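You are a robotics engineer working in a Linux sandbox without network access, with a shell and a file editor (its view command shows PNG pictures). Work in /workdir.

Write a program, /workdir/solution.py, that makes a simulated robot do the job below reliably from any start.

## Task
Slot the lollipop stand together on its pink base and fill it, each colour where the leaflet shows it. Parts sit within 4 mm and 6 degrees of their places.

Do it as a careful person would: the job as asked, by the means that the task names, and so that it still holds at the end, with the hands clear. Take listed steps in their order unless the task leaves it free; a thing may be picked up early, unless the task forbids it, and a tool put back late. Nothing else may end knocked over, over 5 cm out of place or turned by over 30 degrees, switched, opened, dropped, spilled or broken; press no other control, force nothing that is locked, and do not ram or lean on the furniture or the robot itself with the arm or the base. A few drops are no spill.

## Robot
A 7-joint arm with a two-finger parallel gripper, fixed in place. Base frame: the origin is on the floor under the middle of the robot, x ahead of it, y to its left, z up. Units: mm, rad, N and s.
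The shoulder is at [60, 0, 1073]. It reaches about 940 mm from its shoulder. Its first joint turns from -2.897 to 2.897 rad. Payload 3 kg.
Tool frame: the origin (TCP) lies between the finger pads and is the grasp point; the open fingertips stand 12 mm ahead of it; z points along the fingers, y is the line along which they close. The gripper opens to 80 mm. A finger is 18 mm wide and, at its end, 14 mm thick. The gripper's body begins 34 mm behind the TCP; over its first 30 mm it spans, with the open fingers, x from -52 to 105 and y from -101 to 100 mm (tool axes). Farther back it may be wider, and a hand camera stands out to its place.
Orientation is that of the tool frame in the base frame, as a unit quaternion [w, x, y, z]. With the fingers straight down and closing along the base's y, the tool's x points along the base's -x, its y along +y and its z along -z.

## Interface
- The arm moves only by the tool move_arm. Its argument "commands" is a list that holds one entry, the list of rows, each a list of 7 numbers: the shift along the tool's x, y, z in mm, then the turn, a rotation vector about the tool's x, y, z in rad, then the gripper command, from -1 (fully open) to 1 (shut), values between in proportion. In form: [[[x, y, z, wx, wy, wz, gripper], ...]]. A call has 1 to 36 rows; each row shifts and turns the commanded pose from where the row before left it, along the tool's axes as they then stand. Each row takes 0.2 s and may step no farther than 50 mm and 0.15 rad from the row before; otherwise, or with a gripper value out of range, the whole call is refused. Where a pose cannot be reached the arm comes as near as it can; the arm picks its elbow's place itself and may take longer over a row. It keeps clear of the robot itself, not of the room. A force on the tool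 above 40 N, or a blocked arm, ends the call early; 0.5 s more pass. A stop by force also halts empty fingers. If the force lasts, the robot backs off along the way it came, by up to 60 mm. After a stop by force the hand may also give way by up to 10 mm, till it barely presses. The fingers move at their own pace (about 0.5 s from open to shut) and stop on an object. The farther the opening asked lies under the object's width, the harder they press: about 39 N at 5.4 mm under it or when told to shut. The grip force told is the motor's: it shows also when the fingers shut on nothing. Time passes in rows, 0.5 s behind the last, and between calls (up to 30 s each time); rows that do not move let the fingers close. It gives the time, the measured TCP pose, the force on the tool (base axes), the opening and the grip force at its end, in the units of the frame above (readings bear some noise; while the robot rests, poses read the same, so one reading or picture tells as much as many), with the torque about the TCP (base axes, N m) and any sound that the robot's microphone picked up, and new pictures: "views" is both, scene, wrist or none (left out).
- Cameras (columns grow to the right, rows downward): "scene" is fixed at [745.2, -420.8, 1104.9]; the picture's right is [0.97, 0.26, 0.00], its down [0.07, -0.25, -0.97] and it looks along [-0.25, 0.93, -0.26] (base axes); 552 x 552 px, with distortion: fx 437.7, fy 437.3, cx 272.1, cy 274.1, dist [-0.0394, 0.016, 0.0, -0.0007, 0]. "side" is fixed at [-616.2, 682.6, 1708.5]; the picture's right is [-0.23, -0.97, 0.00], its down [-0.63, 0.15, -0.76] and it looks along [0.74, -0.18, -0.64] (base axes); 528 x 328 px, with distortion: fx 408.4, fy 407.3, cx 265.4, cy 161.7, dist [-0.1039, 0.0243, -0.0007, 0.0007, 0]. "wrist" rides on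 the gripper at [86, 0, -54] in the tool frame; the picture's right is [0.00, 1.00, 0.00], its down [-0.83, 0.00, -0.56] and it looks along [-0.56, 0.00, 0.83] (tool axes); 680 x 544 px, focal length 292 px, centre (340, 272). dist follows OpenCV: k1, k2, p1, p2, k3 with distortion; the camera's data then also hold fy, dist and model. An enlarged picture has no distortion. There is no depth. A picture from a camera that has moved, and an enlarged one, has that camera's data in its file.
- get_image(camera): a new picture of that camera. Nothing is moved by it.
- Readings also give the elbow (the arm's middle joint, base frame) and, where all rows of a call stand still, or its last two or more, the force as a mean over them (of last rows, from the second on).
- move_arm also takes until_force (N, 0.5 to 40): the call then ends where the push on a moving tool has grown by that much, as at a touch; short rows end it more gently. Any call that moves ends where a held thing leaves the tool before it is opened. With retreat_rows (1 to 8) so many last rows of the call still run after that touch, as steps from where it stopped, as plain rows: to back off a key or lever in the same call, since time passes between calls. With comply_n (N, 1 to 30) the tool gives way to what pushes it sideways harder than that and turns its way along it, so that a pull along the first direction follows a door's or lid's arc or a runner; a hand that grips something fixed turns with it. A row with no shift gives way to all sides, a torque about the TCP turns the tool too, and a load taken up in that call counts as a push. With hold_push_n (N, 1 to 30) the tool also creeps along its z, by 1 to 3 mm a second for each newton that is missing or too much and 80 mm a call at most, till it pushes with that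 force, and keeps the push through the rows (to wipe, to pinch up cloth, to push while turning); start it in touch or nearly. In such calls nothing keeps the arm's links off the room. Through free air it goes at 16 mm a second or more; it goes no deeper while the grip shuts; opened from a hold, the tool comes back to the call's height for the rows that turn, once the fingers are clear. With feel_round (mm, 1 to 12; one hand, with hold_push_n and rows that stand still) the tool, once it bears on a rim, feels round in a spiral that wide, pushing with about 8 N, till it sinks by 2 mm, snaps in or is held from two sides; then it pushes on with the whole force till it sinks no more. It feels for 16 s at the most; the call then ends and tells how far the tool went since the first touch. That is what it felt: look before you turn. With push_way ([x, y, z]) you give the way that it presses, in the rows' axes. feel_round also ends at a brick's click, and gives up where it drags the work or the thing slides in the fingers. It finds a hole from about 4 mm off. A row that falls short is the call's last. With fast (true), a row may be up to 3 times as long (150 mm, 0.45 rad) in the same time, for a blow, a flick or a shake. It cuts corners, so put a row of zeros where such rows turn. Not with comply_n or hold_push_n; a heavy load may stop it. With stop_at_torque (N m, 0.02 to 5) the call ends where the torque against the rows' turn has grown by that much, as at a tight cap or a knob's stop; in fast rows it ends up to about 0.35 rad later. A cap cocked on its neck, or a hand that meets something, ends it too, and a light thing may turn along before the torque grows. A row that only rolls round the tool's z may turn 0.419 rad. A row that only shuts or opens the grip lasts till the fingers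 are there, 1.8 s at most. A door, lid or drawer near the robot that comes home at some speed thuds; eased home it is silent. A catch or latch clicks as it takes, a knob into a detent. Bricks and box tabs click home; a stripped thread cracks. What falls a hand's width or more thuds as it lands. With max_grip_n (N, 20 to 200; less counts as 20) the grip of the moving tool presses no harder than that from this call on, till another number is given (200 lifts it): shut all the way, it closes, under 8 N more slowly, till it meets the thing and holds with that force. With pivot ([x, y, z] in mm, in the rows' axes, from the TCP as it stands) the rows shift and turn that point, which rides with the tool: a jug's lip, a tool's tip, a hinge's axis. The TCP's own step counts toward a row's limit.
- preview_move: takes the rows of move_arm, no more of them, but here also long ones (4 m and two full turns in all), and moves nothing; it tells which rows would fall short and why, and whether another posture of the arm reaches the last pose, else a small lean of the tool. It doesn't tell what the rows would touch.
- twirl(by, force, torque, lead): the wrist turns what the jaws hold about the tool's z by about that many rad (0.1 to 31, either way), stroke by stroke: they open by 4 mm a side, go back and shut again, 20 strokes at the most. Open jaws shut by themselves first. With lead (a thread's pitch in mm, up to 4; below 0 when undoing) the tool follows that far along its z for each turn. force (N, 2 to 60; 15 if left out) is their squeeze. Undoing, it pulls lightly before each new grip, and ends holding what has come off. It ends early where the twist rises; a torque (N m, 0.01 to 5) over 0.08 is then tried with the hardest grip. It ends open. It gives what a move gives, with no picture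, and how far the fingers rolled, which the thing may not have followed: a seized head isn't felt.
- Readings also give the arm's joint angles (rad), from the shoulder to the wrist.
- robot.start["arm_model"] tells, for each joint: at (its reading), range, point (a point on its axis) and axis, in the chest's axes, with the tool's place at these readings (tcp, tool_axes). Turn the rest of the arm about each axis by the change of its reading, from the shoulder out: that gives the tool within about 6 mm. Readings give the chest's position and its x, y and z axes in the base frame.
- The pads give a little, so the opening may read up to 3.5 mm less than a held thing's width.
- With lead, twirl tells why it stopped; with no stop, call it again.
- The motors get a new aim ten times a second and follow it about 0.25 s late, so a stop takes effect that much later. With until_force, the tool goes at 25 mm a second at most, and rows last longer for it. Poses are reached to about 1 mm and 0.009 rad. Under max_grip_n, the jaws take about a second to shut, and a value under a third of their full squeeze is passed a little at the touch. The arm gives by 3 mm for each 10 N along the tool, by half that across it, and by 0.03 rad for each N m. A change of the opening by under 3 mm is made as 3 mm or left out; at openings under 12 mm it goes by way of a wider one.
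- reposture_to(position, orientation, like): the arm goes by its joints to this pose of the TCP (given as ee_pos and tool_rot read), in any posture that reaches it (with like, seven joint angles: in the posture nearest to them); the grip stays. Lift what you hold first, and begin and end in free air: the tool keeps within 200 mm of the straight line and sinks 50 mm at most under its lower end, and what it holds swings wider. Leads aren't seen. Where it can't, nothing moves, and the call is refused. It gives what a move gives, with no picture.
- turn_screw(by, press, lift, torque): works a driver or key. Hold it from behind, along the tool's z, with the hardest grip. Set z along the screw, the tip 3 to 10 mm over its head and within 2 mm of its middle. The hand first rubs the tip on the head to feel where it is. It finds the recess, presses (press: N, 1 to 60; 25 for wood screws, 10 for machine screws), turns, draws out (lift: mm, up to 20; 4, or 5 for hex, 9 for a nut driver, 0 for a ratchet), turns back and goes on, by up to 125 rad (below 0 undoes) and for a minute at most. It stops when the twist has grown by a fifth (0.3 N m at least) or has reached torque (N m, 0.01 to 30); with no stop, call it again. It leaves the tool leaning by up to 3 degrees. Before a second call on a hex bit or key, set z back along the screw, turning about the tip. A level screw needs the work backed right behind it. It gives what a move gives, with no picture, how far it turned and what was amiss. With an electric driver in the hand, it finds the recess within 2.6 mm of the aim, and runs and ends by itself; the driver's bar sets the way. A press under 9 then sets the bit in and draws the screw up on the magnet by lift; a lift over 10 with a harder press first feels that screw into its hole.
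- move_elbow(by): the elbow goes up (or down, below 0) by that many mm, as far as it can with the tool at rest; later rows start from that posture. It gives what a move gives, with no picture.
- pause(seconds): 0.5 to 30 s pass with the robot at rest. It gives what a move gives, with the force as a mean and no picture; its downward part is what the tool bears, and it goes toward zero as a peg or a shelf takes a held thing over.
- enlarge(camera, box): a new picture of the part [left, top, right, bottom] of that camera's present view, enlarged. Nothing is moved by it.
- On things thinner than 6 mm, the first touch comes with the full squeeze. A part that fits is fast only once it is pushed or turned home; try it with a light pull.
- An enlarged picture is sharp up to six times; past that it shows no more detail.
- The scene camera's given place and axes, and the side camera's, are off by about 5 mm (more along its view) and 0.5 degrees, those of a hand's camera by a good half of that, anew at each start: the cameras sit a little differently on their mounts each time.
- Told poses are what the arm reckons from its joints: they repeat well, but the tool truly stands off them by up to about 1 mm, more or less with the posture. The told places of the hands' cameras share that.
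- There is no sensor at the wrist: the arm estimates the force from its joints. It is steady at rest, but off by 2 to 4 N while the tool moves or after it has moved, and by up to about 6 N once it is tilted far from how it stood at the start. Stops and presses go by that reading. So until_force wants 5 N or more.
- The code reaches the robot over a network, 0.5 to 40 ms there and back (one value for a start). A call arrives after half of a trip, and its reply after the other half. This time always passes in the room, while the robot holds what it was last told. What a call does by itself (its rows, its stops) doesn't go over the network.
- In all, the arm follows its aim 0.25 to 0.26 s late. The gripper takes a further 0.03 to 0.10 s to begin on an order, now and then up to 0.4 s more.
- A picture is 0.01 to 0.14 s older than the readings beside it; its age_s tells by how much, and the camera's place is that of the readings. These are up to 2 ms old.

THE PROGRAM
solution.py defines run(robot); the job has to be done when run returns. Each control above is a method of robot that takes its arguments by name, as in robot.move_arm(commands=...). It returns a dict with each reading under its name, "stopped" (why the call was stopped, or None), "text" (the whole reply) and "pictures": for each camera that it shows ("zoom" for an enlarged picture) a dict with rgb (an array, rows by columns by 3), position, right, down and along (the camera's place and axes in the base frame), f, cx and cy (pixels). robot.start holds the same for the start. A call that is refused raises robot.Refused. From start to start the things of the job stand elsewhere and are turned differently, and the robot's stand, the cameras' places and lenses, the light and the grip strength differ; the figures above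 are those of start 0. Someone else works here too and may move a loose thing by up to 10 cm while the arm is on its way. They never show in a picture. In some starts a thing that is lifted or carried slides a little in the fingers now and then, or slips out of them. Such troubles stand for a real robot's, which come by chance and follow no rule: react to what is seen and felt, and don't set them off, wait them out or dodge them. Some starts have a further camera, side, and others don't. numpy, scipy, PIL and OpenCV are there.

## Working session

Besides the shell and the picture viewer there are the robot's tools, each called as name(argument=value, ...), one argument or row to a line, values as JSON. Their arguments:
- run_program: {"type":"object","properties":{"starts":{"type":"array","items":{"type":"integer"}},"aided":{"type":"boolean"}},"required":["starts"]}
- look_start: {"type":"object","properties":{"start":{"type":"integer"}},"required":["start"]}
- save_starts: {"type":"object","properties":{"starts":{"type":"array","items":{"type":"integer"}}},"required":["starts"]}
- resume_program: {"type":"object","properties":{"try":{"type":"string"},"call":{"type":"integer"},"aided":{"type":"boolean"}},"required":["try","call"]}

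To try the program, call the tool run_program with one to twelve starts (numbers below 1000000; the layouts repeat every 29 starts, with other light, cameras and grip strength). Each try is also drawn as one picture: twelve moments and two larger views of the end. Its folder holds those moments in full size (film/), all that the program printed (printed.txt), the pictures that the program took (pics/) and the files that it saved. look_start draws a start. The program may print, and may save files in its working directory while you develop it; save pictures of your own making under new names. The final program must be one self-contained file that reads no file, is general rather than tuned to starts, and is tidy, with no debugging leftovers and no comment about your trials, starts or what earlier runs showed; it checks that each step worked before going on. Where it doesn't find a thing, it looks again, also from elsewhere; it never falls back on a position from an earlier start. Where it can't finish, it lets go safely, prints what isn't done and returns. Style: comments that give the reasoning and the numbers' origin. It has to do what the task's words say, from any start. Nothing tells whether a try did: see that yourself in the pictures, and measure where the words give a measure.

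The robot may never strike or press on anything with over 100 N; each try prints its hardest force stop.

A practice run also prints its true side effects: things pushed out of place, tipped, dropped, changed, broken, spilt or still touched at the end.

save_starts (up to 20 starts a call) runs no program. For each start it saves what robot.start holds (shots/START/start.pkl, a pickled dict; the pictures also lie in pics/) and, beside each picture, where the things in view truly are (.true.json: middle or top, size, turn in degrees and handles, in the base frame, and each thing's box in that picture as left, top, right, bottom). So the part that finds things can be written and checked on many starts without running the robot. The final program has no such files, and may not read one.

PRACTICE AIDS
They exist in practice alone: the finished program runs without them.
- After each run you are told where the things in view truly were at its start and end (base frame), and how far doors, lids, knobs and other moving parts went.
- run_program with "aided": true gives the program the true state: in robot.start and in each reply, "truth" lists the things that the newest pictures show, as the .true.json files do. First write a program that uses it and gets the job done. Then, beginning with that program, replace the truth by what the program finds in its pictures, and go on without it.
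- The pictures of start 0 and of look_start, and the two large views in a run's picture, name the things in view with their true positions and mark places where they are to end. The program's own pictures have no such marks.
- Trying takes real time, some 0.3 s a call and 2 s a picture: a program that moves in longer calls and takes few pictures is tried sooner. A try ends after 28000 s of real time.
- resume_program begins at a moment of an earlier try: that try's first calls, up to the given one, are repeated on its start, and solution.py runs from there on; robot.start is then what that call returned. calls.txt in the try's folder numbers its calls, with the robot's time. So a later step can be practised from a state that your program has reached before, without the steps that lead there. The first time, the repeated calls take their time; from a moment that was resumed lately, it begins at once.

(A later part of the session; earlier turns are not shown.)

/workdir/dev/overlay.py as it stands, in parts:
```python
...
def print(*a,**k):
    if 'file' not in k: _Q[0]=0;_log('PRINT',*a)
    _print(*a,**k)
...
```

```bash
cd /workdir && md5sum solution.py dev/final_v6.py && wc -l solution.py && ls ends | tail -5 && cat ends/062.txt && cat dev/ends.py
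```

```text
5dbeae72e8cd1e964ba43ab43e79faf7  solution.py
5dbeae72e8cd1e964ba43ab43e79faf7  dev/final_v6.py
2146 solution.py
048.txt
049.txt
052.txt
060.txt
062.txt
5027 B 452 605 46 S 387 540 837 S 516 671 837 L 447 610 841 L 481 577 796 C 417 639 934 r 440 539 836 y 479 579 836 g 518 619 836 g 406 573 881 r 445 613 881 y 484 654 881
5028 B 486 534 -46 S 423 601 837 S 550 468 837 L 491 539 841 L 456 506 796 C 521 568 934 r 420 548 836 y 532 501 881 g 454 582 881 g 498 468 836 r 494 541 881 y 458 508 836
5029 B 561 348 -44 S 495 412 837 S 628 285 837 L 533 318 796 L 566 353 841 C 595 383 934 r 568 355 881 y 609 316 881 g 575 282 836 g 528 394 881 r 495 359 836 y 535 320 836
5030 B 357 498 32 S 279 449 837 S 434 548 837 L 353 504 841 L 379 463 796 C 330 539 934 r 331 436 836 y 400 537 881 g 305 477 881 g 425 496 836 r 352 507 881 y 377 466 836
5031 B 482 357 -41 S 413 417 837 S 552 297 837 L 455 326 796 L 487 362 841 C 514 394 934 r 415 364 836 y 457 329 836 g 500 292 836 g 447 401 881 r 489 365 881 y 532 328 881
5032 B 552 402 -47 S 489 470 837 S 615 336 837 L 557 408 841 L 522 374 796 C 587 436 934 r 485 417 836 y 597 369 881 g 563 335 836 g 521 450 881 r 558 411 881 y 525 376 836
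5033 B 436 566 44 S 369 503 837 S 502 630 837 L 431 571 841 L 464 537 796 C 402 601 934 r 429 573 881 y 469 612 881 g 388 535 881 g 504 578 836 r 422 501 836 y 463 540 836
5034 B 485 461 -43 S 418 524 837 S 553 399 837 L 489 467 841 L 457 432 796 C 518 498 934 r 492 468 881 y 460 433 836 g 500 395 836 g 450 507 881 r 418 472 836 y 533 431 881
5035 B 561 358 90 S 561 450 837 S 562 266 837 L 568 359 841 L 520 358 796 C 610 359 934 r 567 357 881 y 523 359 836 g 566 412 881 g 523 303 836 r 523 414 836 y 565 301 881
5036 B 434 452 -47 S 372 520 837 S 497 385 837 L 439 457 841 L 404 424 796 C 469 485 934 r 442 459 881 y 481 418 881 g 404 500 881 g 444 387 836 r 368 468 836 y 406 427 836
import sys, numpy as np
for line in open(sys.argv[1]):
    t=line.split(); s=t[0]; it=[(t[i],np.array(t[i+1:i+4],float)) for i in range(1,len(t),4)]
    b=it[0][1]; a=np.radians(b[2]); R=np.array([[np.cos(a),np.sin(a)],[-np.sin(a),np.cos(a)]])
    card=[p for k,p in it if k=='C'][0]
    if (R@(card[:2]-b[:2]))[1]<0: R=-R
    loc=lambda p:R@(p[:2]-b[:2])
    out=[]; rails={}
    for k,p in it[1:]:
        q=loc(p)
        if k=='S': d=np.r_[q-[np.sign(q[0])*92,0],p[2]-837]
        elif k=='L': d=np.r_[q-[0,6 if p[2]>820 else -42],p[2]-(841 if p[2]>820 else 796)]; rails[p[2]>820]=q
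        elif k=='C': d=np.r_[q-[0,48],p[2]-934]
        else: continue
        out.append(np.linalg.norm(d))
    rows={True:[],False:[]}
    for k,p in it:
        if k in 'ryg':
            back=p[2]>860; q=loc(p)-rails[back]; x=56*round(q[0]/56); rows[back].append((x,k,q-[x,0],p[2]-(881 if back else 836)))
    print(s,'frame max %.1f'%max(out),' | '.join(' '.join('%s(%+.1f,%+.1f)%s'%(k,*d,'!' if np.abs(d).min()>2 or abs(dz)>1 else '') for x,k,d,dz in sorted(rows[b_],key=lambda r:r[0])) for b_ in (True,False)))
```

run_program(
  starts=[5037,5038,5039,5040,5041,5042,5043,5044,5045],
)

```text
start 5037: the program ran to its end; ended at 717 s after 511 calls; force stops 0; side effects: none; picture: runs/063_start5037/film.png
truly, at the start (base frame, mm): stand base middle [548.0, 440.0, 752.0], turned -51.0 degrees; stepped side middle [312.0, 680.0, 833.0], turned -29.0 degrees; stepped side middle [403.0, 680.0, 833.0], turned 151.0 degrees; drilled rail middle [197.0, 620.0, 751.0], turned -52.0 degrees; drilled rail middle [398.0, 377.0, 751.0], turned 139.0 degrees; header card middle [326.0, 622.0, 792.0], turned -29.0 degrees; red lollipop middle [865.0, 147.0, 748.0], turned -44.0 degrees; yellow lollipop middle [782.0, 436.0, 749.0], turned -128.0 degrees; green lollipop middle [830.0, 270.0, 748.0], turned 143.0 degrees; green lollipop middle [522.0, 225.0, 748.0], turned -167.0 degrees; red lollipop middle [691.0, 74.0, 748.0], turned -43.0 degrees; yellow lollipop middle [608.0, 158.0, 748.0], turned -87.0 degrees; panel holder middle [347.0, 660.0, 753.0], turned -29.0 degrees
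truly, at the end (base frame, mm): stand base middle [549.0, 440.0, 752.0], turned -51.0 degrees; stepped side middle [492.0, 512.0, 837.0], turned 39.0 degrees; stepped side middle [607.0, 369.0, 837.0], turned 39.0 degrees; drilled rail middle [554.0, 444.0, 841.0], turned 129.0 degrees; drilled rail middle [517.0, 414.0, 796.0], turned 129.0 degrees; header card middle [587.0, 470.0, 934.0], turned -51.0 degrees; red lollipop middle [484.0, 460.0, 836.0], turned 91.0 degrees; yellow lollipop middle [519.0, 416.0, 836.0], turned 148.0 degrees; green lollipop middle [554.0, 373.0, 836.0], turned 179.0 degrees; green lollipop middle [521.0, 491.0, 881.0], turned 98.0 degrees; red lollipop middle [557.0, 447.0, 881.0], turned 118.0 degrees; yellow lollipop middle [592.0, 402.0, 881.0], turned 117.0 degrees; drilled block middle [714.0, 219.0, 754.0], turned -45.0 degrees
Trying again: the yellow lollipop is not where it was

start 5038: the program ran to its end; ended at 806 s after 567 calls; force stops 0; side effects: none; picture: runs/063_start5038/film.png
truly, at the start (base frame, mm): stand base middle [518.0, 457.0, 752.0], turned -31.0 degrees; stepped side middle [324.0, 719.0, 833.0], turned -63.0 degrees; stepped side middle [400.0, 669.0, 833.0], turned 117.0 degrees; drilled rail middle [220.0, 510.0, 751.0], turned -51.0 degrees; drilled rail middle [466.0, 285.0, 751.0], turned -52.0 degrees; header card middle [304.0, 664.0, 792.0], turned -63.0 degrees; red lollipop middle [746.0, 398.0, 748.0], turned 66.0 degrees; yellow lollipop middle [832.0, 304.0, 748.0], turned 31.0 degrees; green lollipop middle [755.0, 311.0, 748.0], turned 37.0 degrees; green lollipop middle [624.0, 182.0, 748.0], turned 32.0 degrees; red lollipop middle [699.0, 99.0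, 748.0], turned 114.0 degrees; yellow lollipop middle [539.0, 130.0, 745.0], turned 120.0 degrees; drilled block middle [679.0, 255.0, 754.0], turned -45.0 degrees
truly, at the end (base frame, mm): stand base middle [518.0, 457.0, 752.0], turned -31.0 degrees; stepped side middle [439.0, 504.0, 837.0], turned 59.0 degrees; stepped side middle [597.0, 410.0, 837.0], turned 59.0 degrees; drilled rail middle [522.0, 462.0, 841.0], turned 149.0 degrees; drilled rail middle [497.0, 420.0, 796.0], turned 149.0 degrees; header card middle [543.0, 499.0, 934.0], turned 149.0 degrees; red lollipop middle [524.0, 465.0, 881.0], turned 154.0 degrees; yellow lollipop middle [499.0, 423.0, 836.0], turned 100.0 degrees; green lollipop middle [546.0, 394.0, 836.0], turned 176.0 degrees; green lollipop middle [475.0, 493.0, 881.0], turned 149.0 degrees; red lollipop middle [450.0, 452.0, 836.0], turned -175.0 degrees; yellow lollipop middle [567.0, 431.0, 881.0], turned 138.0 degrees; drilled block middle [679.0, 255.0, 754.0], turned -45.0 degrees; leaflet middle [848.0, 549.0, 873.0], turned -55.0 degrees
Trying again: the rail has slipped out

start 5039: the program ran to its end; ended at 992 s after 654 calls; force stops 0; side effects: none; picture: runs/063_start5039/film.png
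truly, at the start (base frame, mm): stand base middle [471.0, 387.0, 752.0], turned -43.0 degrees; stepped side middle [292.0, 638.0, 833.0], turned -49.0 degrees; stepped side middle [378.0, 607.0, 833.0], turned 131.0 degrees; drilled rail middle [176.0, 516.0, 751.0], turned 119.0 degrees; drilled rail middle [339.0, 276.0, 751.0], turned 147.0 degrees; header card middle [286.0, 579.0, 792.0], turned -49.0 degrees; red lollipop middle [735.0, 87.0, 748.0], turned -30.0 degrees; yellow lollipop middle [611.0, 52.0, 748.0], turned 91.0 degrees; green lollipop middle [478.0, 163.0, 748.0], turned -28.0 degrees; green lollipop middle [701.0, 129.0, 748.0], turned -33.0 degrees; red lollipop middle [740.0, 193.0, 749.0], turned 135.0 degrees; yellow lollipop middle [663.0, 286.0, 748.0], turned -122.0 degrees; drilled block middle [608.0, 184.0, 754.0], turned -45.0 degrees; panel holder middle [319.0, 608.0, 753.0], turned -49.0 degrees
truly, at the end (base frame, mm): stand base middle [471.0, 387.0, 752.0], turned -43.0 degrees; stepped side middle [403.0, 450.0, 837.0], turned 47.0 degrees; stepped side middle [538.0, 325.0, 837.0], turned 47.0 degrees; drilled rail middle [476.0, 392.0, 841.0], turned -43.0 degrees; drilled rail middle [443.0, 357.0, 796.0], turned -43.0 degrees; header card middle [504.0, 422.0, 934.0], turned 137.0 degrees; red lollipop middle [478.0, 395.0, 881.0], turned 122.0 degrees; yellow lollipop middle [445.0, 359.0, 836.0], turned 111.0 degrees; green lollipop middle [437.0, 432.0, 881.0], turned 127.0 degrees; green lollipop middle [486.0, 321.0, 836.0], turned 178.0 degrees; red lollipop middle [404.0, 397.0, 836.0], turned 99.0 degrees; yellow lollipop middle [518.0, 357.0, 881.0], turned 145.0 degrees; drilled block middle [608.0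, 184.0, 754.0], turned -45.0 degrees; leaflet middle [852.0, 386.0, 873.0], turned -54.0 degrees
Trying again: the green lollipop had to be pushed into the open
Trying again: the red lollipop is not where it was
Trying again: the rail is not where it was

start 5040: the program ran to its end; ended at 735 s after 523 calls; force stops 0; side effects: none; picture: runs/063_start5040/film.png
truly, at the start (base frame, mm): stand base middle [466.0, 507.0, 752.0], turned 135.0 degrees; stepped side middle [245.0, 720.0, 833.0], turned -72.0 degrees; stepped side middle [311.0, 657.0, 833.0], turned 108.0 degrees; drilled rail middle [153.0, 557.0, 751.0], turned -37.0 degrees; drilled rail middle [408.0, 265.0, 751.0], turned 133.0 degrees; header card middle [215.0, 668.0, 792.0], turned -72.0 degrees; red lollipop middle [701.0, 330.0, 748.0], turned -92.0 degrees; yellow lollipop middle [679.0, 156.0, 748.0], turned 118.0 degrees; green lollipop middle [740.0, 292.0, 748.0], turned -98.0 degrees; green lollipop middle [790.0, 187.0, 748.0], turned 176.0 degrees; red lollipop middle [661.0, 87.0, 748.0], turned -73.0 degrees; yellow lollipop middle [667.0, 244.0, 793.0], turned -45.0 degrees; drilled block middle [601.0, 267.0, 754.0], turned -45.0 degrees
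truly, at the end (base frame, mm): stand base middle [466.0, 508.0, 752.0], turned 135.0 degrees; stepped side middle [401.0, 573.0, 837.0], turned 45.0 degrees; stepped side middle [531.0, 443.0, 837.0], turned 45.0 degrees; drilled rail middle [471.0, 513.0, 841.0], turned 135.0 degrees; drilled rail middle [437.0, 479.0, 796.0], turned 135.0 degrees; header card middle [501.0, 542.0, 934.0], turned -45.0 degrees; red lollipop middle [400.0, 521.0, 836.0], turned 106.0 degrees; yellow lollipop middle [439.0, 482.0, 836.0], turned -170.0 degrees; green lollipop middle [433.0, 555.0, 881.0], turned 145.0 degrees; green lollipop middle [478.0, 442.0, 836.0], turned 170.0 degrees; red lollipop middle [472.0, 516.0, 881.0], turned 138.0 degrees; yellow lollipop middle [514.0, 475.0, 881.0], turned -30.0 degrees; drilled block middle [601.0, 267.0, 754.0], turned -45.0 degrees; leaflet middle [821.0, 466.0, 873.0], turned -53.0 degrees

start 5041: the program ran to its end; ended at 840 s after 571 calls; force stops 0; side effects: none; picture: runs/063_start5041/film.png
truly, at the start (base frame, mm): stand base middle [485.0, 342.0, 752.0], turned -47.0 degrees; stepped side middle [235.0, 619.0, 833.0], turned -47.0 degrees; stepped side middle [322.0, 591.0, 833.0], turned 133.0 degrees; drilled rail middle [159.0, 472.0, 751.0], turned -79.0 degrees; drilled rail middle [393.0, 254.0, 751.0], turned -51.0 degrees; header card middle [231.0, 560.0, 792.0], turned -47.0 degrees; red lollipop middle [505.0, 85.0, 748.0], turned -67.0 degrees; yellow lollipop middle [518.0, 121.0, 748.0], turned 125.0 degrees; green lollipop middle [726.0, 1.0, 748.0], turned -168.0 degrees; green lollipop middle [690.0, 310.0, 748.0], turned 58.0 degrees; red lollipop middle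 [570.0, 56.0, 748.0], turned 75.0 degrees; yellow lollipop middle [401.0, 121.0, 745.0], turned 92.0 degrees; drilled block middle [643.0, 148.0, 754.0], turned -45.0 degrees
truly, at the end (base frame, mm): stand base middle [485.0, 342.0, 752.0], turned -47.0 degrees; stepped side middle [424.0, 410.0, 837.0], turned 42.0 degrees; stepped side middle [548.0, 275.0, 837.0], turned 42.0 degrees; drilled rail middle [491.0, 347.0, 841.0], turned 133.0 degrees; drilled rail middle [456.0, 314.0, 796.0], turned 132.0 degrees; header card middle [522.0, 375.0, 934.0], turned 133.0 degrees; red lollipop middle [493.0, 349.0, 881.0], turned 120.0 degrees; yellow lollipop middle [458.0, 316.0, 836.0], turned 93.0 degrees; green lollipop middle [495.0, 276.0, 836.0], turned 178.0 degrees; green lollipop middle [455.0, 391.0, 881.0], turned 87.0 degrees; red lollipop middle [421.0, 357.0, 836.0], turned 58.0 degrees; yellow lollipop middle [532.0, 307.0, 881.0], turned 140.0 degrees; drilled block middle [643.0, 148.0, 754.0], turned -45.0 degrees; leaflet middle [824.0, 449.0, 873.0], turned -32.0 degrees

start 5042: the program ran to its end; ended at 759 s after 529 calls; force stops 0; side effects: none; picture: runs/063_start5042/film.png
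truly, at the start (base frame, mm): stand base middle [454.0, 433.0, 752.0], turned -46.0 degrees; stepped side middle [296.0, 722.0, 833.0], turned -47.0 degrees; stepped side middle [383.0, 694.0, 833.0], turned 133.0 degrees; drilled rail middle [197.0, 622.0, 751.0], turned -29.0 degrees; drilled rail middle [463.0, 188.0, 751.0], turned -52.0 degrees; header card middle [291.0, 662.0, 792.0], turned -47.0 degrees; red lollipop middle [655.0, 52.0, 748.0], turned 73.0 degrees; yellow lollipop middle [519.0, 259.0, 748.0], turned 163.0 degrees; green lollipop middle [195.0, 433.0, 748.0], turned 72.0 degrees; green lollipop middle [592.0, 506.0, 748.0], turned -129.0 degrees; red lollipop middle [670.0, 423.0, 748.0], turned 73.0 degrees; yellow lollipop middle [802.0, 266.0, 748.0], turned -61.0 degrees; drilled block middle [643.0, 219.0, 754.0], turned -45.0 degrees
truly, at the end (base frame, mm): stand base middle [454.0, 433.0, 752.0], turned -46.0 degrees; stepped side middle [391.0, 499.0, 837.0], turned 44.0 degrees; stepped side middle [519.0, 367.0, 837.0], turned 44.0 degrees; drilled rail middle [460.0, 437.0, 841.0], turned 134.0 degrees; drilled rail middle [425.0, 404.0, 796.0], turned -46.0 degrees; header card middle [489.0, 466.0, 934.0], turned -46.0 degrees; red lollipop middle [388.0, 447.0, 836.0], turned 105.0 degrees; yellow lollipop middle [501.0, 399.0, 881.0], turned 150.0 degrees; green lollipop middle [423.0, 480.0, 881.0], turned 157.0 degrees; green lollipop middle [466.0, 366.0, 836.0], turned 165.0 degrees; red lollipop middle [461.0, 440.0, 881.0], turned 130.0 degrees; yellow lollipop middle [426.0, 406.0, 836.0], turned 74.0 degrees; drilled block middle [643.0, 219.0, 754.0], turned -45.0 degrees

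start 5043: the program ran to its end; ended at 629 s after 464 calls; force stops 0; side effects: none; picture: runs/063_start5043/film.png
truly, at the start (base frame, mm): stand base middle [443.0, 523.0, 752.0], turned -147.0 degrees; stepped side middle [241.0, 735.0, 833.0], turned -65.0 degrees; stepped side middle [314.0, 681.0, 833.0], turned 115.0 degrees; drilled rail middle [114.0, 568.0, 751.0], turned 119.0 degrees; drilled rail middle [321.0, 388.0, 751.0], turned -47.0 degrees; header card middle [218.0, 681.0, 792.0], turned -65.0 degrees; red lollipop middle [454.0, 174.0, 748.0], turned -10.0 degrees; yellow lollipop middle [325.0, 278.0, 749.0], turned -37.0 degrees; green lollipop middle [544.0, 55.0, 748.0], turned 165.0 degrees; green lollipop middle [567.0, 436.0, 748.0], turned -42.0 degrees; red lollipop middle [694.0, 317.0, 748.0], turned 13.0 degrees; yellow lollipop middle [733.0, 143.0, 748.0], turned -163.0 degrees; drilled block middle [573.0, 219.0, 754.0], turned -45.0 degrees
truly, at the end (base frame, mm): stand base middle [443.0, 523.0, 752.0], turned -147.0 degrees; stepped side middle [366.0, 474.0, 837.0], turned 123.0 degrees; stepped side middle [520.0, 574.0, 837.0], turned 123.0 degrees; drilled rail middle [466.0, 490.0, 796.0], turned 33.0 degrees; drilled rail middle [439.0, 530.0, 841.0], turned -147.0 degrees; header card middle [417.0, 565.0, 934.0], turned -147.0 degrees; red lollipop middle [438.0, 532.0, 881.0], turned 175.0 degrees; yellow lollipop middle [484.0, 563.0, 881.0], turned -68.0 degrees; green lollipop middle [515.0, 518.0, 836.0], turned 168.0 degrees; green lollipop middle [392.0, 502.0, 881.0], turned 173.0 degrees; red lollipop middle [418.0, 461.0, 836.0], turned -166.0 degrees; yellow lollipop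 middle [464.0, 492.0, 836.0], turned -158.0 degrees; leaflet middle [821.0, 428.0, 873.0], turned -40.0 degrees; drilled block middle [573.0, 219.0, 754.0], turned -45.0 degrees

start 5044: the program ran to its end; ended at 815 s after 595 calls; force stops 0; side effects: none; picture: runs/063_start5044/film.png
truly, at the start (base frame, mm): stand base middle [528.0, 554.0, 752.0], turned -128.0 degrees; stepped side middle [294.0, 715.0, 833.0], turned -43.0 degrees; stepped side middle [383.0, 692.0, 833.0], turned 137.0 degrees; drilled rail middle [226.0, 511.0, 751.0], turned 147.0 degrees; drilled rail middle [461.0, 289.0, 751.0], turned 132.0 degrees; header card middle [293.0, 656.0, 792.0], turned -43.0 degrees; red lollipop middle [584.0, 167.0, 749.0], turned 109.0 degrees; yellow lollipop middle [659.0, 393.0, 748.0], turned 149.0 degrees; green lollipop middle [627.0, 451.0, 748.0], turned -176.0 degrees; green lollipop middle [812.0, 147.0, 748.0], turned -140.0 degrees; red lollipop middle [561.0, 400.0, 748.0], turned 136.0 degrees; yellow lollipop middle [662.0, 158.0, 748.0], turned -170.0 degrees; drilled block middle [679.0, 255.0, 754.0], turned -45.0 degrees
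truly, at the end (base frame, mm): stand base middle [528.0, 554.0, 752.0], turned -128.0 degrees; stepped side middle [471.0, 482.0, 837.0], turned 142.0 degrees; stepped side middle [584.0, 628.0, 837.0], turned 142.0 degrees; drilled rail middle [523.0, 559.0, 841.0], turned 52.0 degrees; drilled rail middle [561.0, 530.0, 796.0], turned 52.0 degrees; header card middle [489.0, 584.0, 934.0], turned -128.0 degrees; red lollipop middle [524.0, 488.0, 836.0], turned -47.0 degrees; yellow lollipop middle [558.0, 531.0, 836.0], turned -171.0 degrees; green lollipop middle [487.0, 518.0, 881.0], turned -165.0 degrees; green lollipop middle [593.0, 577.0, 836.0], turned -174.0 degrees; red lollipop middle [520.0, 561.0, 881.0], turned -128.0 degrees; yellow lollipop middle [555.0, 607.0, 881.0], turned -23.0 degrees; drilled block middle [679.0, 255.0, 754.0], turned -45.0 degrees
Trying again: the front rail does not go in

start 5045: the program ran to its end; ended at 744 s after 519 calls; force stops 0; side effects: none; picture: runs/063_start5045/film.png
truly, at the start (base frame, mm): stand base middle [524.0, 568.0, 752.0], turned -137.0 degrees; stepped side middle [323.0, 743.0, 833.0], turned -22.0 degrees; stepped side middle [414.0, 754.0, 833.0], turned 158.0 degrees; drilled rail middle [223.0, 633.0, 751.0], turned 126.0 degrees; drilled rail middle [352.0, 371.0, 751.0], turned -45.0 degrees; header card middle [344.0, 687.0, 792.0], turned -22.0 degrees; red lollipop middle [666.0, 141.0, 748.0], turned 109.0 degrees; yellow lollipop middle [545.0, 399.0, 748.0], turned -62.0 degrees; green lollipop middle [537.0, 280.0, 748.0], turned 4.0 degrees; green lollipop middle [772.0, 235.0, 748.0], turned -39.0 degrees; red lollipop middle [498.0, 259.0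, 748.0], turned -65.0 degrees; yellow lollipop middle [555.0, 236.0, 748.0], turned -61.0 degrees
truly, at the end (base frame, mm): stand base middle [524.0, 568.0, 752.0], turned -137.0 degrees; stepped side middle [457.0, 505.0, 837.0], turned 134.0 degrees; stepped side middle [590.0, 632.0, 837.0], turned 134.0 degrees; drilled rail middle [519.0, 573.0, 841.0], turned 43.0 degrees; drilled rail middle [552.0, 539.0, 796.0], turned -137.0 degrees; header card middle [491.0, 604.0, 934.0], turned -136.0 degrees; red lollipop middle [517.0, 576.0, 881.0], turned -151.0 degrees; yellow lollipop middle [549.0, 541.0, 836.0], turned 179.0 degrees; green lollipop middle [476.0, 537.0, 881.0], turned -160.0 degrees; green lollipop middle [590.0, 579.0, 836.0], turned -171.0 degrees; red lollipop middle [509.0, 502.0, 836.0], turned -179.0 degrees; yellow lollipop middle [557.0, 614.0, 881.0], turned 132.0 degrees; leaflet middle [863.0, 406.0, 873.0], turned -36.0 degrees; drilled block middle [643.0, 290.0, 754.0], turned -45.0 degrees
```

```bash
cd /workdir && cat > ends/063.txt <<'E'
5037 B 549 440 -51 S 492 512 837 S 607 369 837 L 554 444 841 L 517 414 796 C 587 470 934 r 484 460 836 y 519 416 836 g 554 373 836 g 521 491 881 r 557 447 881 y 592 402 881
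5038 B 518 457 -31 S 439 504 837 S 597 410 837 L 522 462 841 L 497 420 796 C 543 499 934 r 524 465 881 y 499 423 836 g 546 394 836 g 475 493 881 r 450 452 836 y 567 431 881
5039 B 471 387 -43 S 403 450 837 S 538 325 837 L 476 392 841 L 443 357 796 C 504 422 934 r 478 395 881 y 445 359 836 g 437 432 881 g 486 321 836 r 404 397 836 y 518 357 881
5040 B 466 508 135 S 401 573 837 S 531 443 837 L 471 513 841 L 437 479 796 C 501 542 934 r 400 521 836 y 439 482 836 g 433 555 881 g 478 442 836 r 472 516 881 y 514 475 881
5041 B 485 342 -47 S 424 410 837 S 548 275 837 L 491 347 841 L 456 314 796 C 522 375 934 r 493 349 881 y 458 316 836 g 495 276 836 g 455 391 881 r 421 357 836 y 532 307 881
5042 B 454 433 -46 S 391 499 837 S 519 367 837 L 460 437 841 L 425 404 796 C 489 466 934 r 388 447 836 y 501 399 881 g 423 480 881 g 466 366 836 r 461 440 881 y 426 406 836
5043 B 443 523 -147 S 366 474 837 S 520 574 837 L 466 490 796 L 439 530 841 C 417 565 934 r 438 532 881 y 484 563 881 g 515 518 836 g 392 502 881 r 418 461 836 y 464 492 836
5044 B 528 554 -128 S 471 482 837 S 584 628 837 L 523 559 841 L 561 530 796 C 489 584 934 r 524 488 836 y 558 531 836 g 487 518 881 g 593 577 836 r 520 561 881 y 555 607 881
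5045 B 524 568 -137 S 457 505 837 S 590 632 837 L 519 573 841 L 552 539 796 C 491 604 934 r 517 576 881 y 549 541 836 g 476 537 881 g 590 579 836 r 509 502 836 y 557 614 881
E
python3 dev/ends.py ends/063.txt; OMP_NUM_THREADS=1 python3 dev/tilts.py 063; cat dev/tilts.py; for d in runs/063_*; do echo "$d: $(cat $d/printed.txt | tr '\n' '|')"; done
```

```text
5037 frame max 1.0 g(-1.3,+3.9) r(-0.4,+4.2) y(+0.6,+3.1) | r(-0.5,+3.3) y(-0.3,+2.8) g(-0.9,+3.0)
5038 frame max 1.2 g(-0.3,+2.4) r(+0.2,+3.6) y(-1.5,-3.4) | r(-0.8,+3.2) y(+0.2,+3.6) g(-0.6,+3.0)
5039 frame max 1.1 g(+0.2,+2.7) r(-0.6,+3.6) y(-1.4,+3.0) | r(+0.2,+2.7) y(+0.1,+2.8) g(+0.0,+3.0)
5040 frame max 1.1 g(-0.6,+2.8) r(-1.4,+2.8) y(+1.3,+3.5) | r(+0.1,+3.5) y(-0.7,+3.5) g(-0.8,+2.8)
5041 frame max 1.9 g(-0.7,+3.7) r(-0.1,+2.8) y(+1.2,+2.7) | r(+0.7,+3.7) y(-0.1,+2.8) g(-1.6,+2.6)
5042 frame max 1.7 g(-0.6,+3.3) r(-1.5,+2.8) y(-0.2,+3.1) | r(-0.6,+3.3) y(-0.7,+2.1) g(-0.2,+3.1)
5043 frame max 2.2 g(+1.3,+2.1) r(+0.3,+2.2) y(-0.3,+3.2) | r(-0.1,+1.8) y(-0.6,+2.8) g(+0.3,-3.2)
5044 frame max 1.9 g(+1.5,+3.1) r(-0.3,+3.6) y(+1.5,+4.3) | r(+0.1,+3.3) y(-1.1,+3.0) g(+0.7,+3.7)
5045 frame max 1.8 g(-0.0,+3.0) r(+0.6,+3.6) y(-0.2,+4.1) | r(-0.7,+2.3) y(-0.8,+3.5) g(-0.9,+3.3)
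5037  yb(+1.3,+6.0) gb(-2.2,+5.4) rb(-0.4,+6.6) gf(-0.9,+6.8) rf(+0.2,+6.9) yf(+0.3,+4.9)
5038  yb(-1.2,-5.6) rb(+1.0,+5.6) gb(+0.3,+5.5) gf(-0.5,+5.7) yf(+1.3,+6.1) rf(-0.6,+6.6)
5039  yb(-0.9,+5.8) rb(+0.1,+6.5) gb(+0.6,+6.1) gf(+0.7,+6.6) yf(+0.3,+6.1) rf(+0.6,+6.5)
5040  gb(-0.2,+5.7) rb(-1.2,+6.4) yb(+1.5,+6.6) rf(+0.5,+6.8) yf(-0.9,+6.6) gf(-0.8,+6.5)
5041  yb(+2.2,+6.0) rb(-0.4,+7.0) gb(-1.0,+6.3) gf(-1.2,+6.7) yf(+0.8,+6.4) rf(+0.4,+7.0)
5042  yb(+0.2,+6.6) gb(+0.1,+5.9) rb(-0.4,+6.4) gf(-0.2,+6.3) rf(+0.1,+6.5) yf(-1.0,+4.7)
5043  yb(-1.1,+6.0) rb(-0.3,+6.4) gb(+1.6,+6.1) gf(+1.3,-6.2) yf(-1.4,+6.3) rf(+0.2,+5.3)
5044  yb(+2.1,+6.0) rb(+0.2,+5.8) gb(+1.9,+5.9) gf(+1.6,+6.1) yf(-2.0,+5.8) rf(+0.7,+5.6)
5045  yb(-1.0,+5.4) rb(+0.4,+6.9) gb(-1.0,+5.6) gf(-2.1,+4.7) yf(-1.6,+6.3) rf(-1.6,+6.9)
import sys; sys.path.insert(0,'/workdir')
from tools import *
M=load()
from sol_mod import *
run=sys.argv[1]
for line in open(f'/workdir/ends/{run}.txt'):
    t=line.split(); d=f'/workdir/runs/{run}_start{t[0]}'
    it=[(t[i],np.array(t[i+1:i+4],float)) for i in range(1,len(t),4)]
    b=it[0][1]; card=[p for k,p in it if k=='C'][0]
    cam=Camera()
    def view(f):
        P=json.load(open(f)); P['rgb']=cv2.imread(f[:-4]+'png')[...,::-1].copy()
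        v=View(P,cam)
        c2t=np.eye(4); c2t[:3,3]=[86,0,-54]; c2t[:3,:3]=Rotation.from_matrix(np.c_[[0,1,0],[-.83,0,-.56],[-.56,0,.83]]).as_matrix()
        v.screens=moved(v.told@inv(c2t),[PALM,*finger_boxes(80)]); return v
    fs=sorted(glob.glob(d+'/pics/*_wrist.json'))
    pose=max(alike_poses(BASE,shift(b[0],b[1],740)@turn(b[2]*DEG*Z)),key=lambda p:p[:2,1]@(card[:2]-b[:2]))
    base=Thing(BASE,pose); vs=[view(f) for f in fs[2:10]]
    for _ in range(2): f=calibrate(cam,base,vs); base.pose=f.pose
    if not f.good: cam.offset=np.eye(4); base.pose=pose
    st=Stand(base,(['green','red','yellow'],['red','yellow','green']))
    sc=Scene(); sc.things=[base]; sc.table_height=740
    for p in st.places: p.thing=Thing(p.shape,st.due(p)); sc.things.append(p.thing)
    vs=[view(f) for f in fs[-3:]]; st.fit(vs,sc); out=[]
    for p in st.places[5:]:
        st.sits(p,vs,sc); r=st.sits(p,vs,sc); l=st.lean(p); out.append('%s%s(%+.1f,%+.1f)%s'%(p.name[0],p.name.split()[-2][0],*l,'' if r else '?'))
    print(t[0],'' if f.good else 'uncal',*out)
runs/063_start5037: Trying again: the yellow lollipop is not where it was|
runs/063_start5038: Trying again: the rail has slipped out|
runs/063_start5039: Trying again: the green lollipop had to be pushed into the open|Trying again: the red lollipop is not where it was|Trying again: the rail is not where it was|
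runs/063_start5040: 
runs/063_start5041: 
runs/063_start5042: 
runs/063_start5043: 
runs/063_start5044: Trying again: the front rail does not go in|
runs/063_start5045: 
```

```bash
cd /workdir && cat > /tmp/e2.py <<'E'
import sys, numpy as np
A={}
for fn in sys.argv[1:]:
  for line in open(fn):
    t=line.split(); s=t[0]; it=[(t[i],np.array(t[i+1:i+4],float)) for i in range(1,len(t),4)]
    b=it[0][1]
    S=[p for k,p in it if k=='S']
    d=S[1][:2]-S[0][:2]; a=np.arctan2(d[1],d[0])
    R=np.array([[np.cos(a),np.sin(a)],[-np.sin(a),np.cos(a)]])
    card=[p for k,p in it if k=='C'][0]
    if (R@(card[:2]-b[:2]))[1]<0: R=-R
    loc=lambda p:R@(p[:2]-b[:2])
    o=[]
    for k,p in it[1:]:
        q=loc(p)
        if k=='S': A.setdefault('S',[]).append(q-[np.sign(q[0])*92,0])
        elif k=='L': A.setdefault('L',[]).append(q-[0,6 if p[2]>820 else -42])
        elif k=='C': A.setdefault('C',[]).append(q-[0,48])
        else:
            e=q-[56*round(q[0]/56),6 if p[2]>860 else -42]; A.setdefault('lol',[]).append(e); o.append(np.linalg.norm(e))
    print(s,np.round(o,1))
for k,v in A.items():
    v=np.array(v); print(k,v.mean(0).round(2),v.std(0).round(2),np.median(v,0).round(2))
E
python3 /tmp/e2.py ends/062.txt ends/063.txt; grep -n "lean" src/h_stand.py src/i_job.py | head -60
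```

```text
5027 [4.3 4.5 4.8 4.4 4.7 5.7]
5028 [3.9 4.5 4.1 5.1 4.6 3.8]
5029 [3.9 4.1 3.9 4.5 4.4 3.8]
5030 [3.8 3.9 4.4 3.7 4.3 4.3]
5031 [3.6 4.5 4.6 4.5 4.6 4.8]
5032 [3.6 4.3 4.1 4.3 5.2 4.5]
5033 [3.9 4.5 4.7 4.  4.8 4.8]
5034 [3.9 4.5 3.8 4.1 4.6 4.6]
5035 [1.  4.2 2.1 3.9 4.3 2.5]
5036 [4.6 5.5 4.6 5.4 4.5 4.5]
5037 [3.9 3.6 4.  4.3 4.6 3.7]
5038 [4.1 3.2 2.2 3.  2.9 3.3]
5039 [4.6 3.8 3.9 3.8 3.8 4.1]
5040 [4.5 4.6 3.9 3.9 4.1 4.8]
5041 [4.6 4.6 4.8 5.1 5.3 5.2]
5042 [4.4 4.2 4.5 4.  3.9 3.1]
5043 [4.3 5.2 2.2 4.5 3.8 4.6]
5044 [5.  4.2 5.  5.1 4.7 5.6]
5045 [4.6 5.2 4.7 4.4 4.6 4.5]
S [0.04 0.61] [0.37 0.3 ] [0.01 0.71]
L [0.14 1.12] [0.6  0.47] [0.11 1.07]
C [0.03 0.84] [0.62 0.42] [0.01 0.79]
lol [0.22 4.  ] [0.87 1.32] [0.24 4.3 ]
src/h_stand.py:43:        """The pose in which a part meets its bearers as they stand: a side can lean by 4 degrees in its slot."""
src/h_stand.py:67:    def lean(self, place):
src/h_stand.py:71:    def leans(self, place):
src/h_stand.py:72:        """A side no longer rights itself from 2.4 degrees on. A lollipop leans by 5 degrees against the middle of a
src/h_stand.py:75:            return np.abs(self.lean(place)).min() > 2.5
src/h_stand.py:80:        return [place for place in self.places if place.thing and place.nudges_left and self.leans(place)
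src/h_stand.py:122:        """Whether a part that was let go has its feet home and leans only by its play. None if it is not seen well."""
src/i_job.py:350:        if isinstance(place.shape, Lollipop):  # it is leant back by most of its play, so as not to topple at random
src/i_job.py:352:            leaning = (self.base.pose @ turn(-3.2 * DEG * X))[:3, 2]
src/i_job.py:353:            tool = pivot @ swing(self.held.pose[:3, 2], leaning) @ inv(pivot) @ tool
src/i_job.py:367:        planner, along, lean = self.planner([place.thing]), self.base.pose[:3, 0], self.stand.lean(place)
src/i_job.py:368:        tools = tools_round(place.thing.pose[:3, 3] - lean[0] / 2 * along, heading(along), range(0, 61, 12))
src/i_job.py:370:        reach = cheapest(planner.for_arm(planner.for_hand(backed(tool, BALL_AHEAD), BALL_WIDTH + abs(lean[0]), 0,
src/i_job.py:379:        lean[0] *= -0.15  # a little past the middle, since the tip stays behind in its corner
src/i_job.py:380:        ball = self.stand.opening(place)[:3, 3] + self.base.pose[:3, :2] @ lean
src/i_job.py:390:        for angle, roll, lean in itertools.product((0, 180), range(-30, 31, 15), range(-48, 49, 16)):
src/i_job.py:393:                    @ turn(roll * DEG * X) @ turn(lean * DEG * Y))
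src/i_job.py:394:            reach = planner.for_hand(backed(pads, 3), 30 + 50 * slant, 0, (lean / 30) ** 2 + 6 * slant)
src/i_job.py:410:        """Once the card joins the sides, they lean as one. The shut fingers push the card's end back to its place."""
src/i_job.py:415:        for angle, roll, lean in itertools.product((0, 180), range(-45, 46, 15), range(0, 46, 15)):
src/i_job.py:416:            face = shift(corner + 25 * out) @ turn(heading(out) * Z) @ turn(lean * DEG * Y) @ turn(roll * DEG * X)
src/i_job.py:417:            tool = face @ shift(9 * X) @ turn(angle * DEG * Z) @ DOWN  # 25 mm out is twice as far as the card can lean
src/i_job.py:418:            reaches.append(planner.for_arm(planner.for_hand(tool, 0, 0, (roll / 30) ** 2 + (lean / 30) ** 2),
src/i_job.py:564:        elif job.stand.leans(place):
src/i_job.py:565:            print(f"The {place.name} may lean too far.")
```

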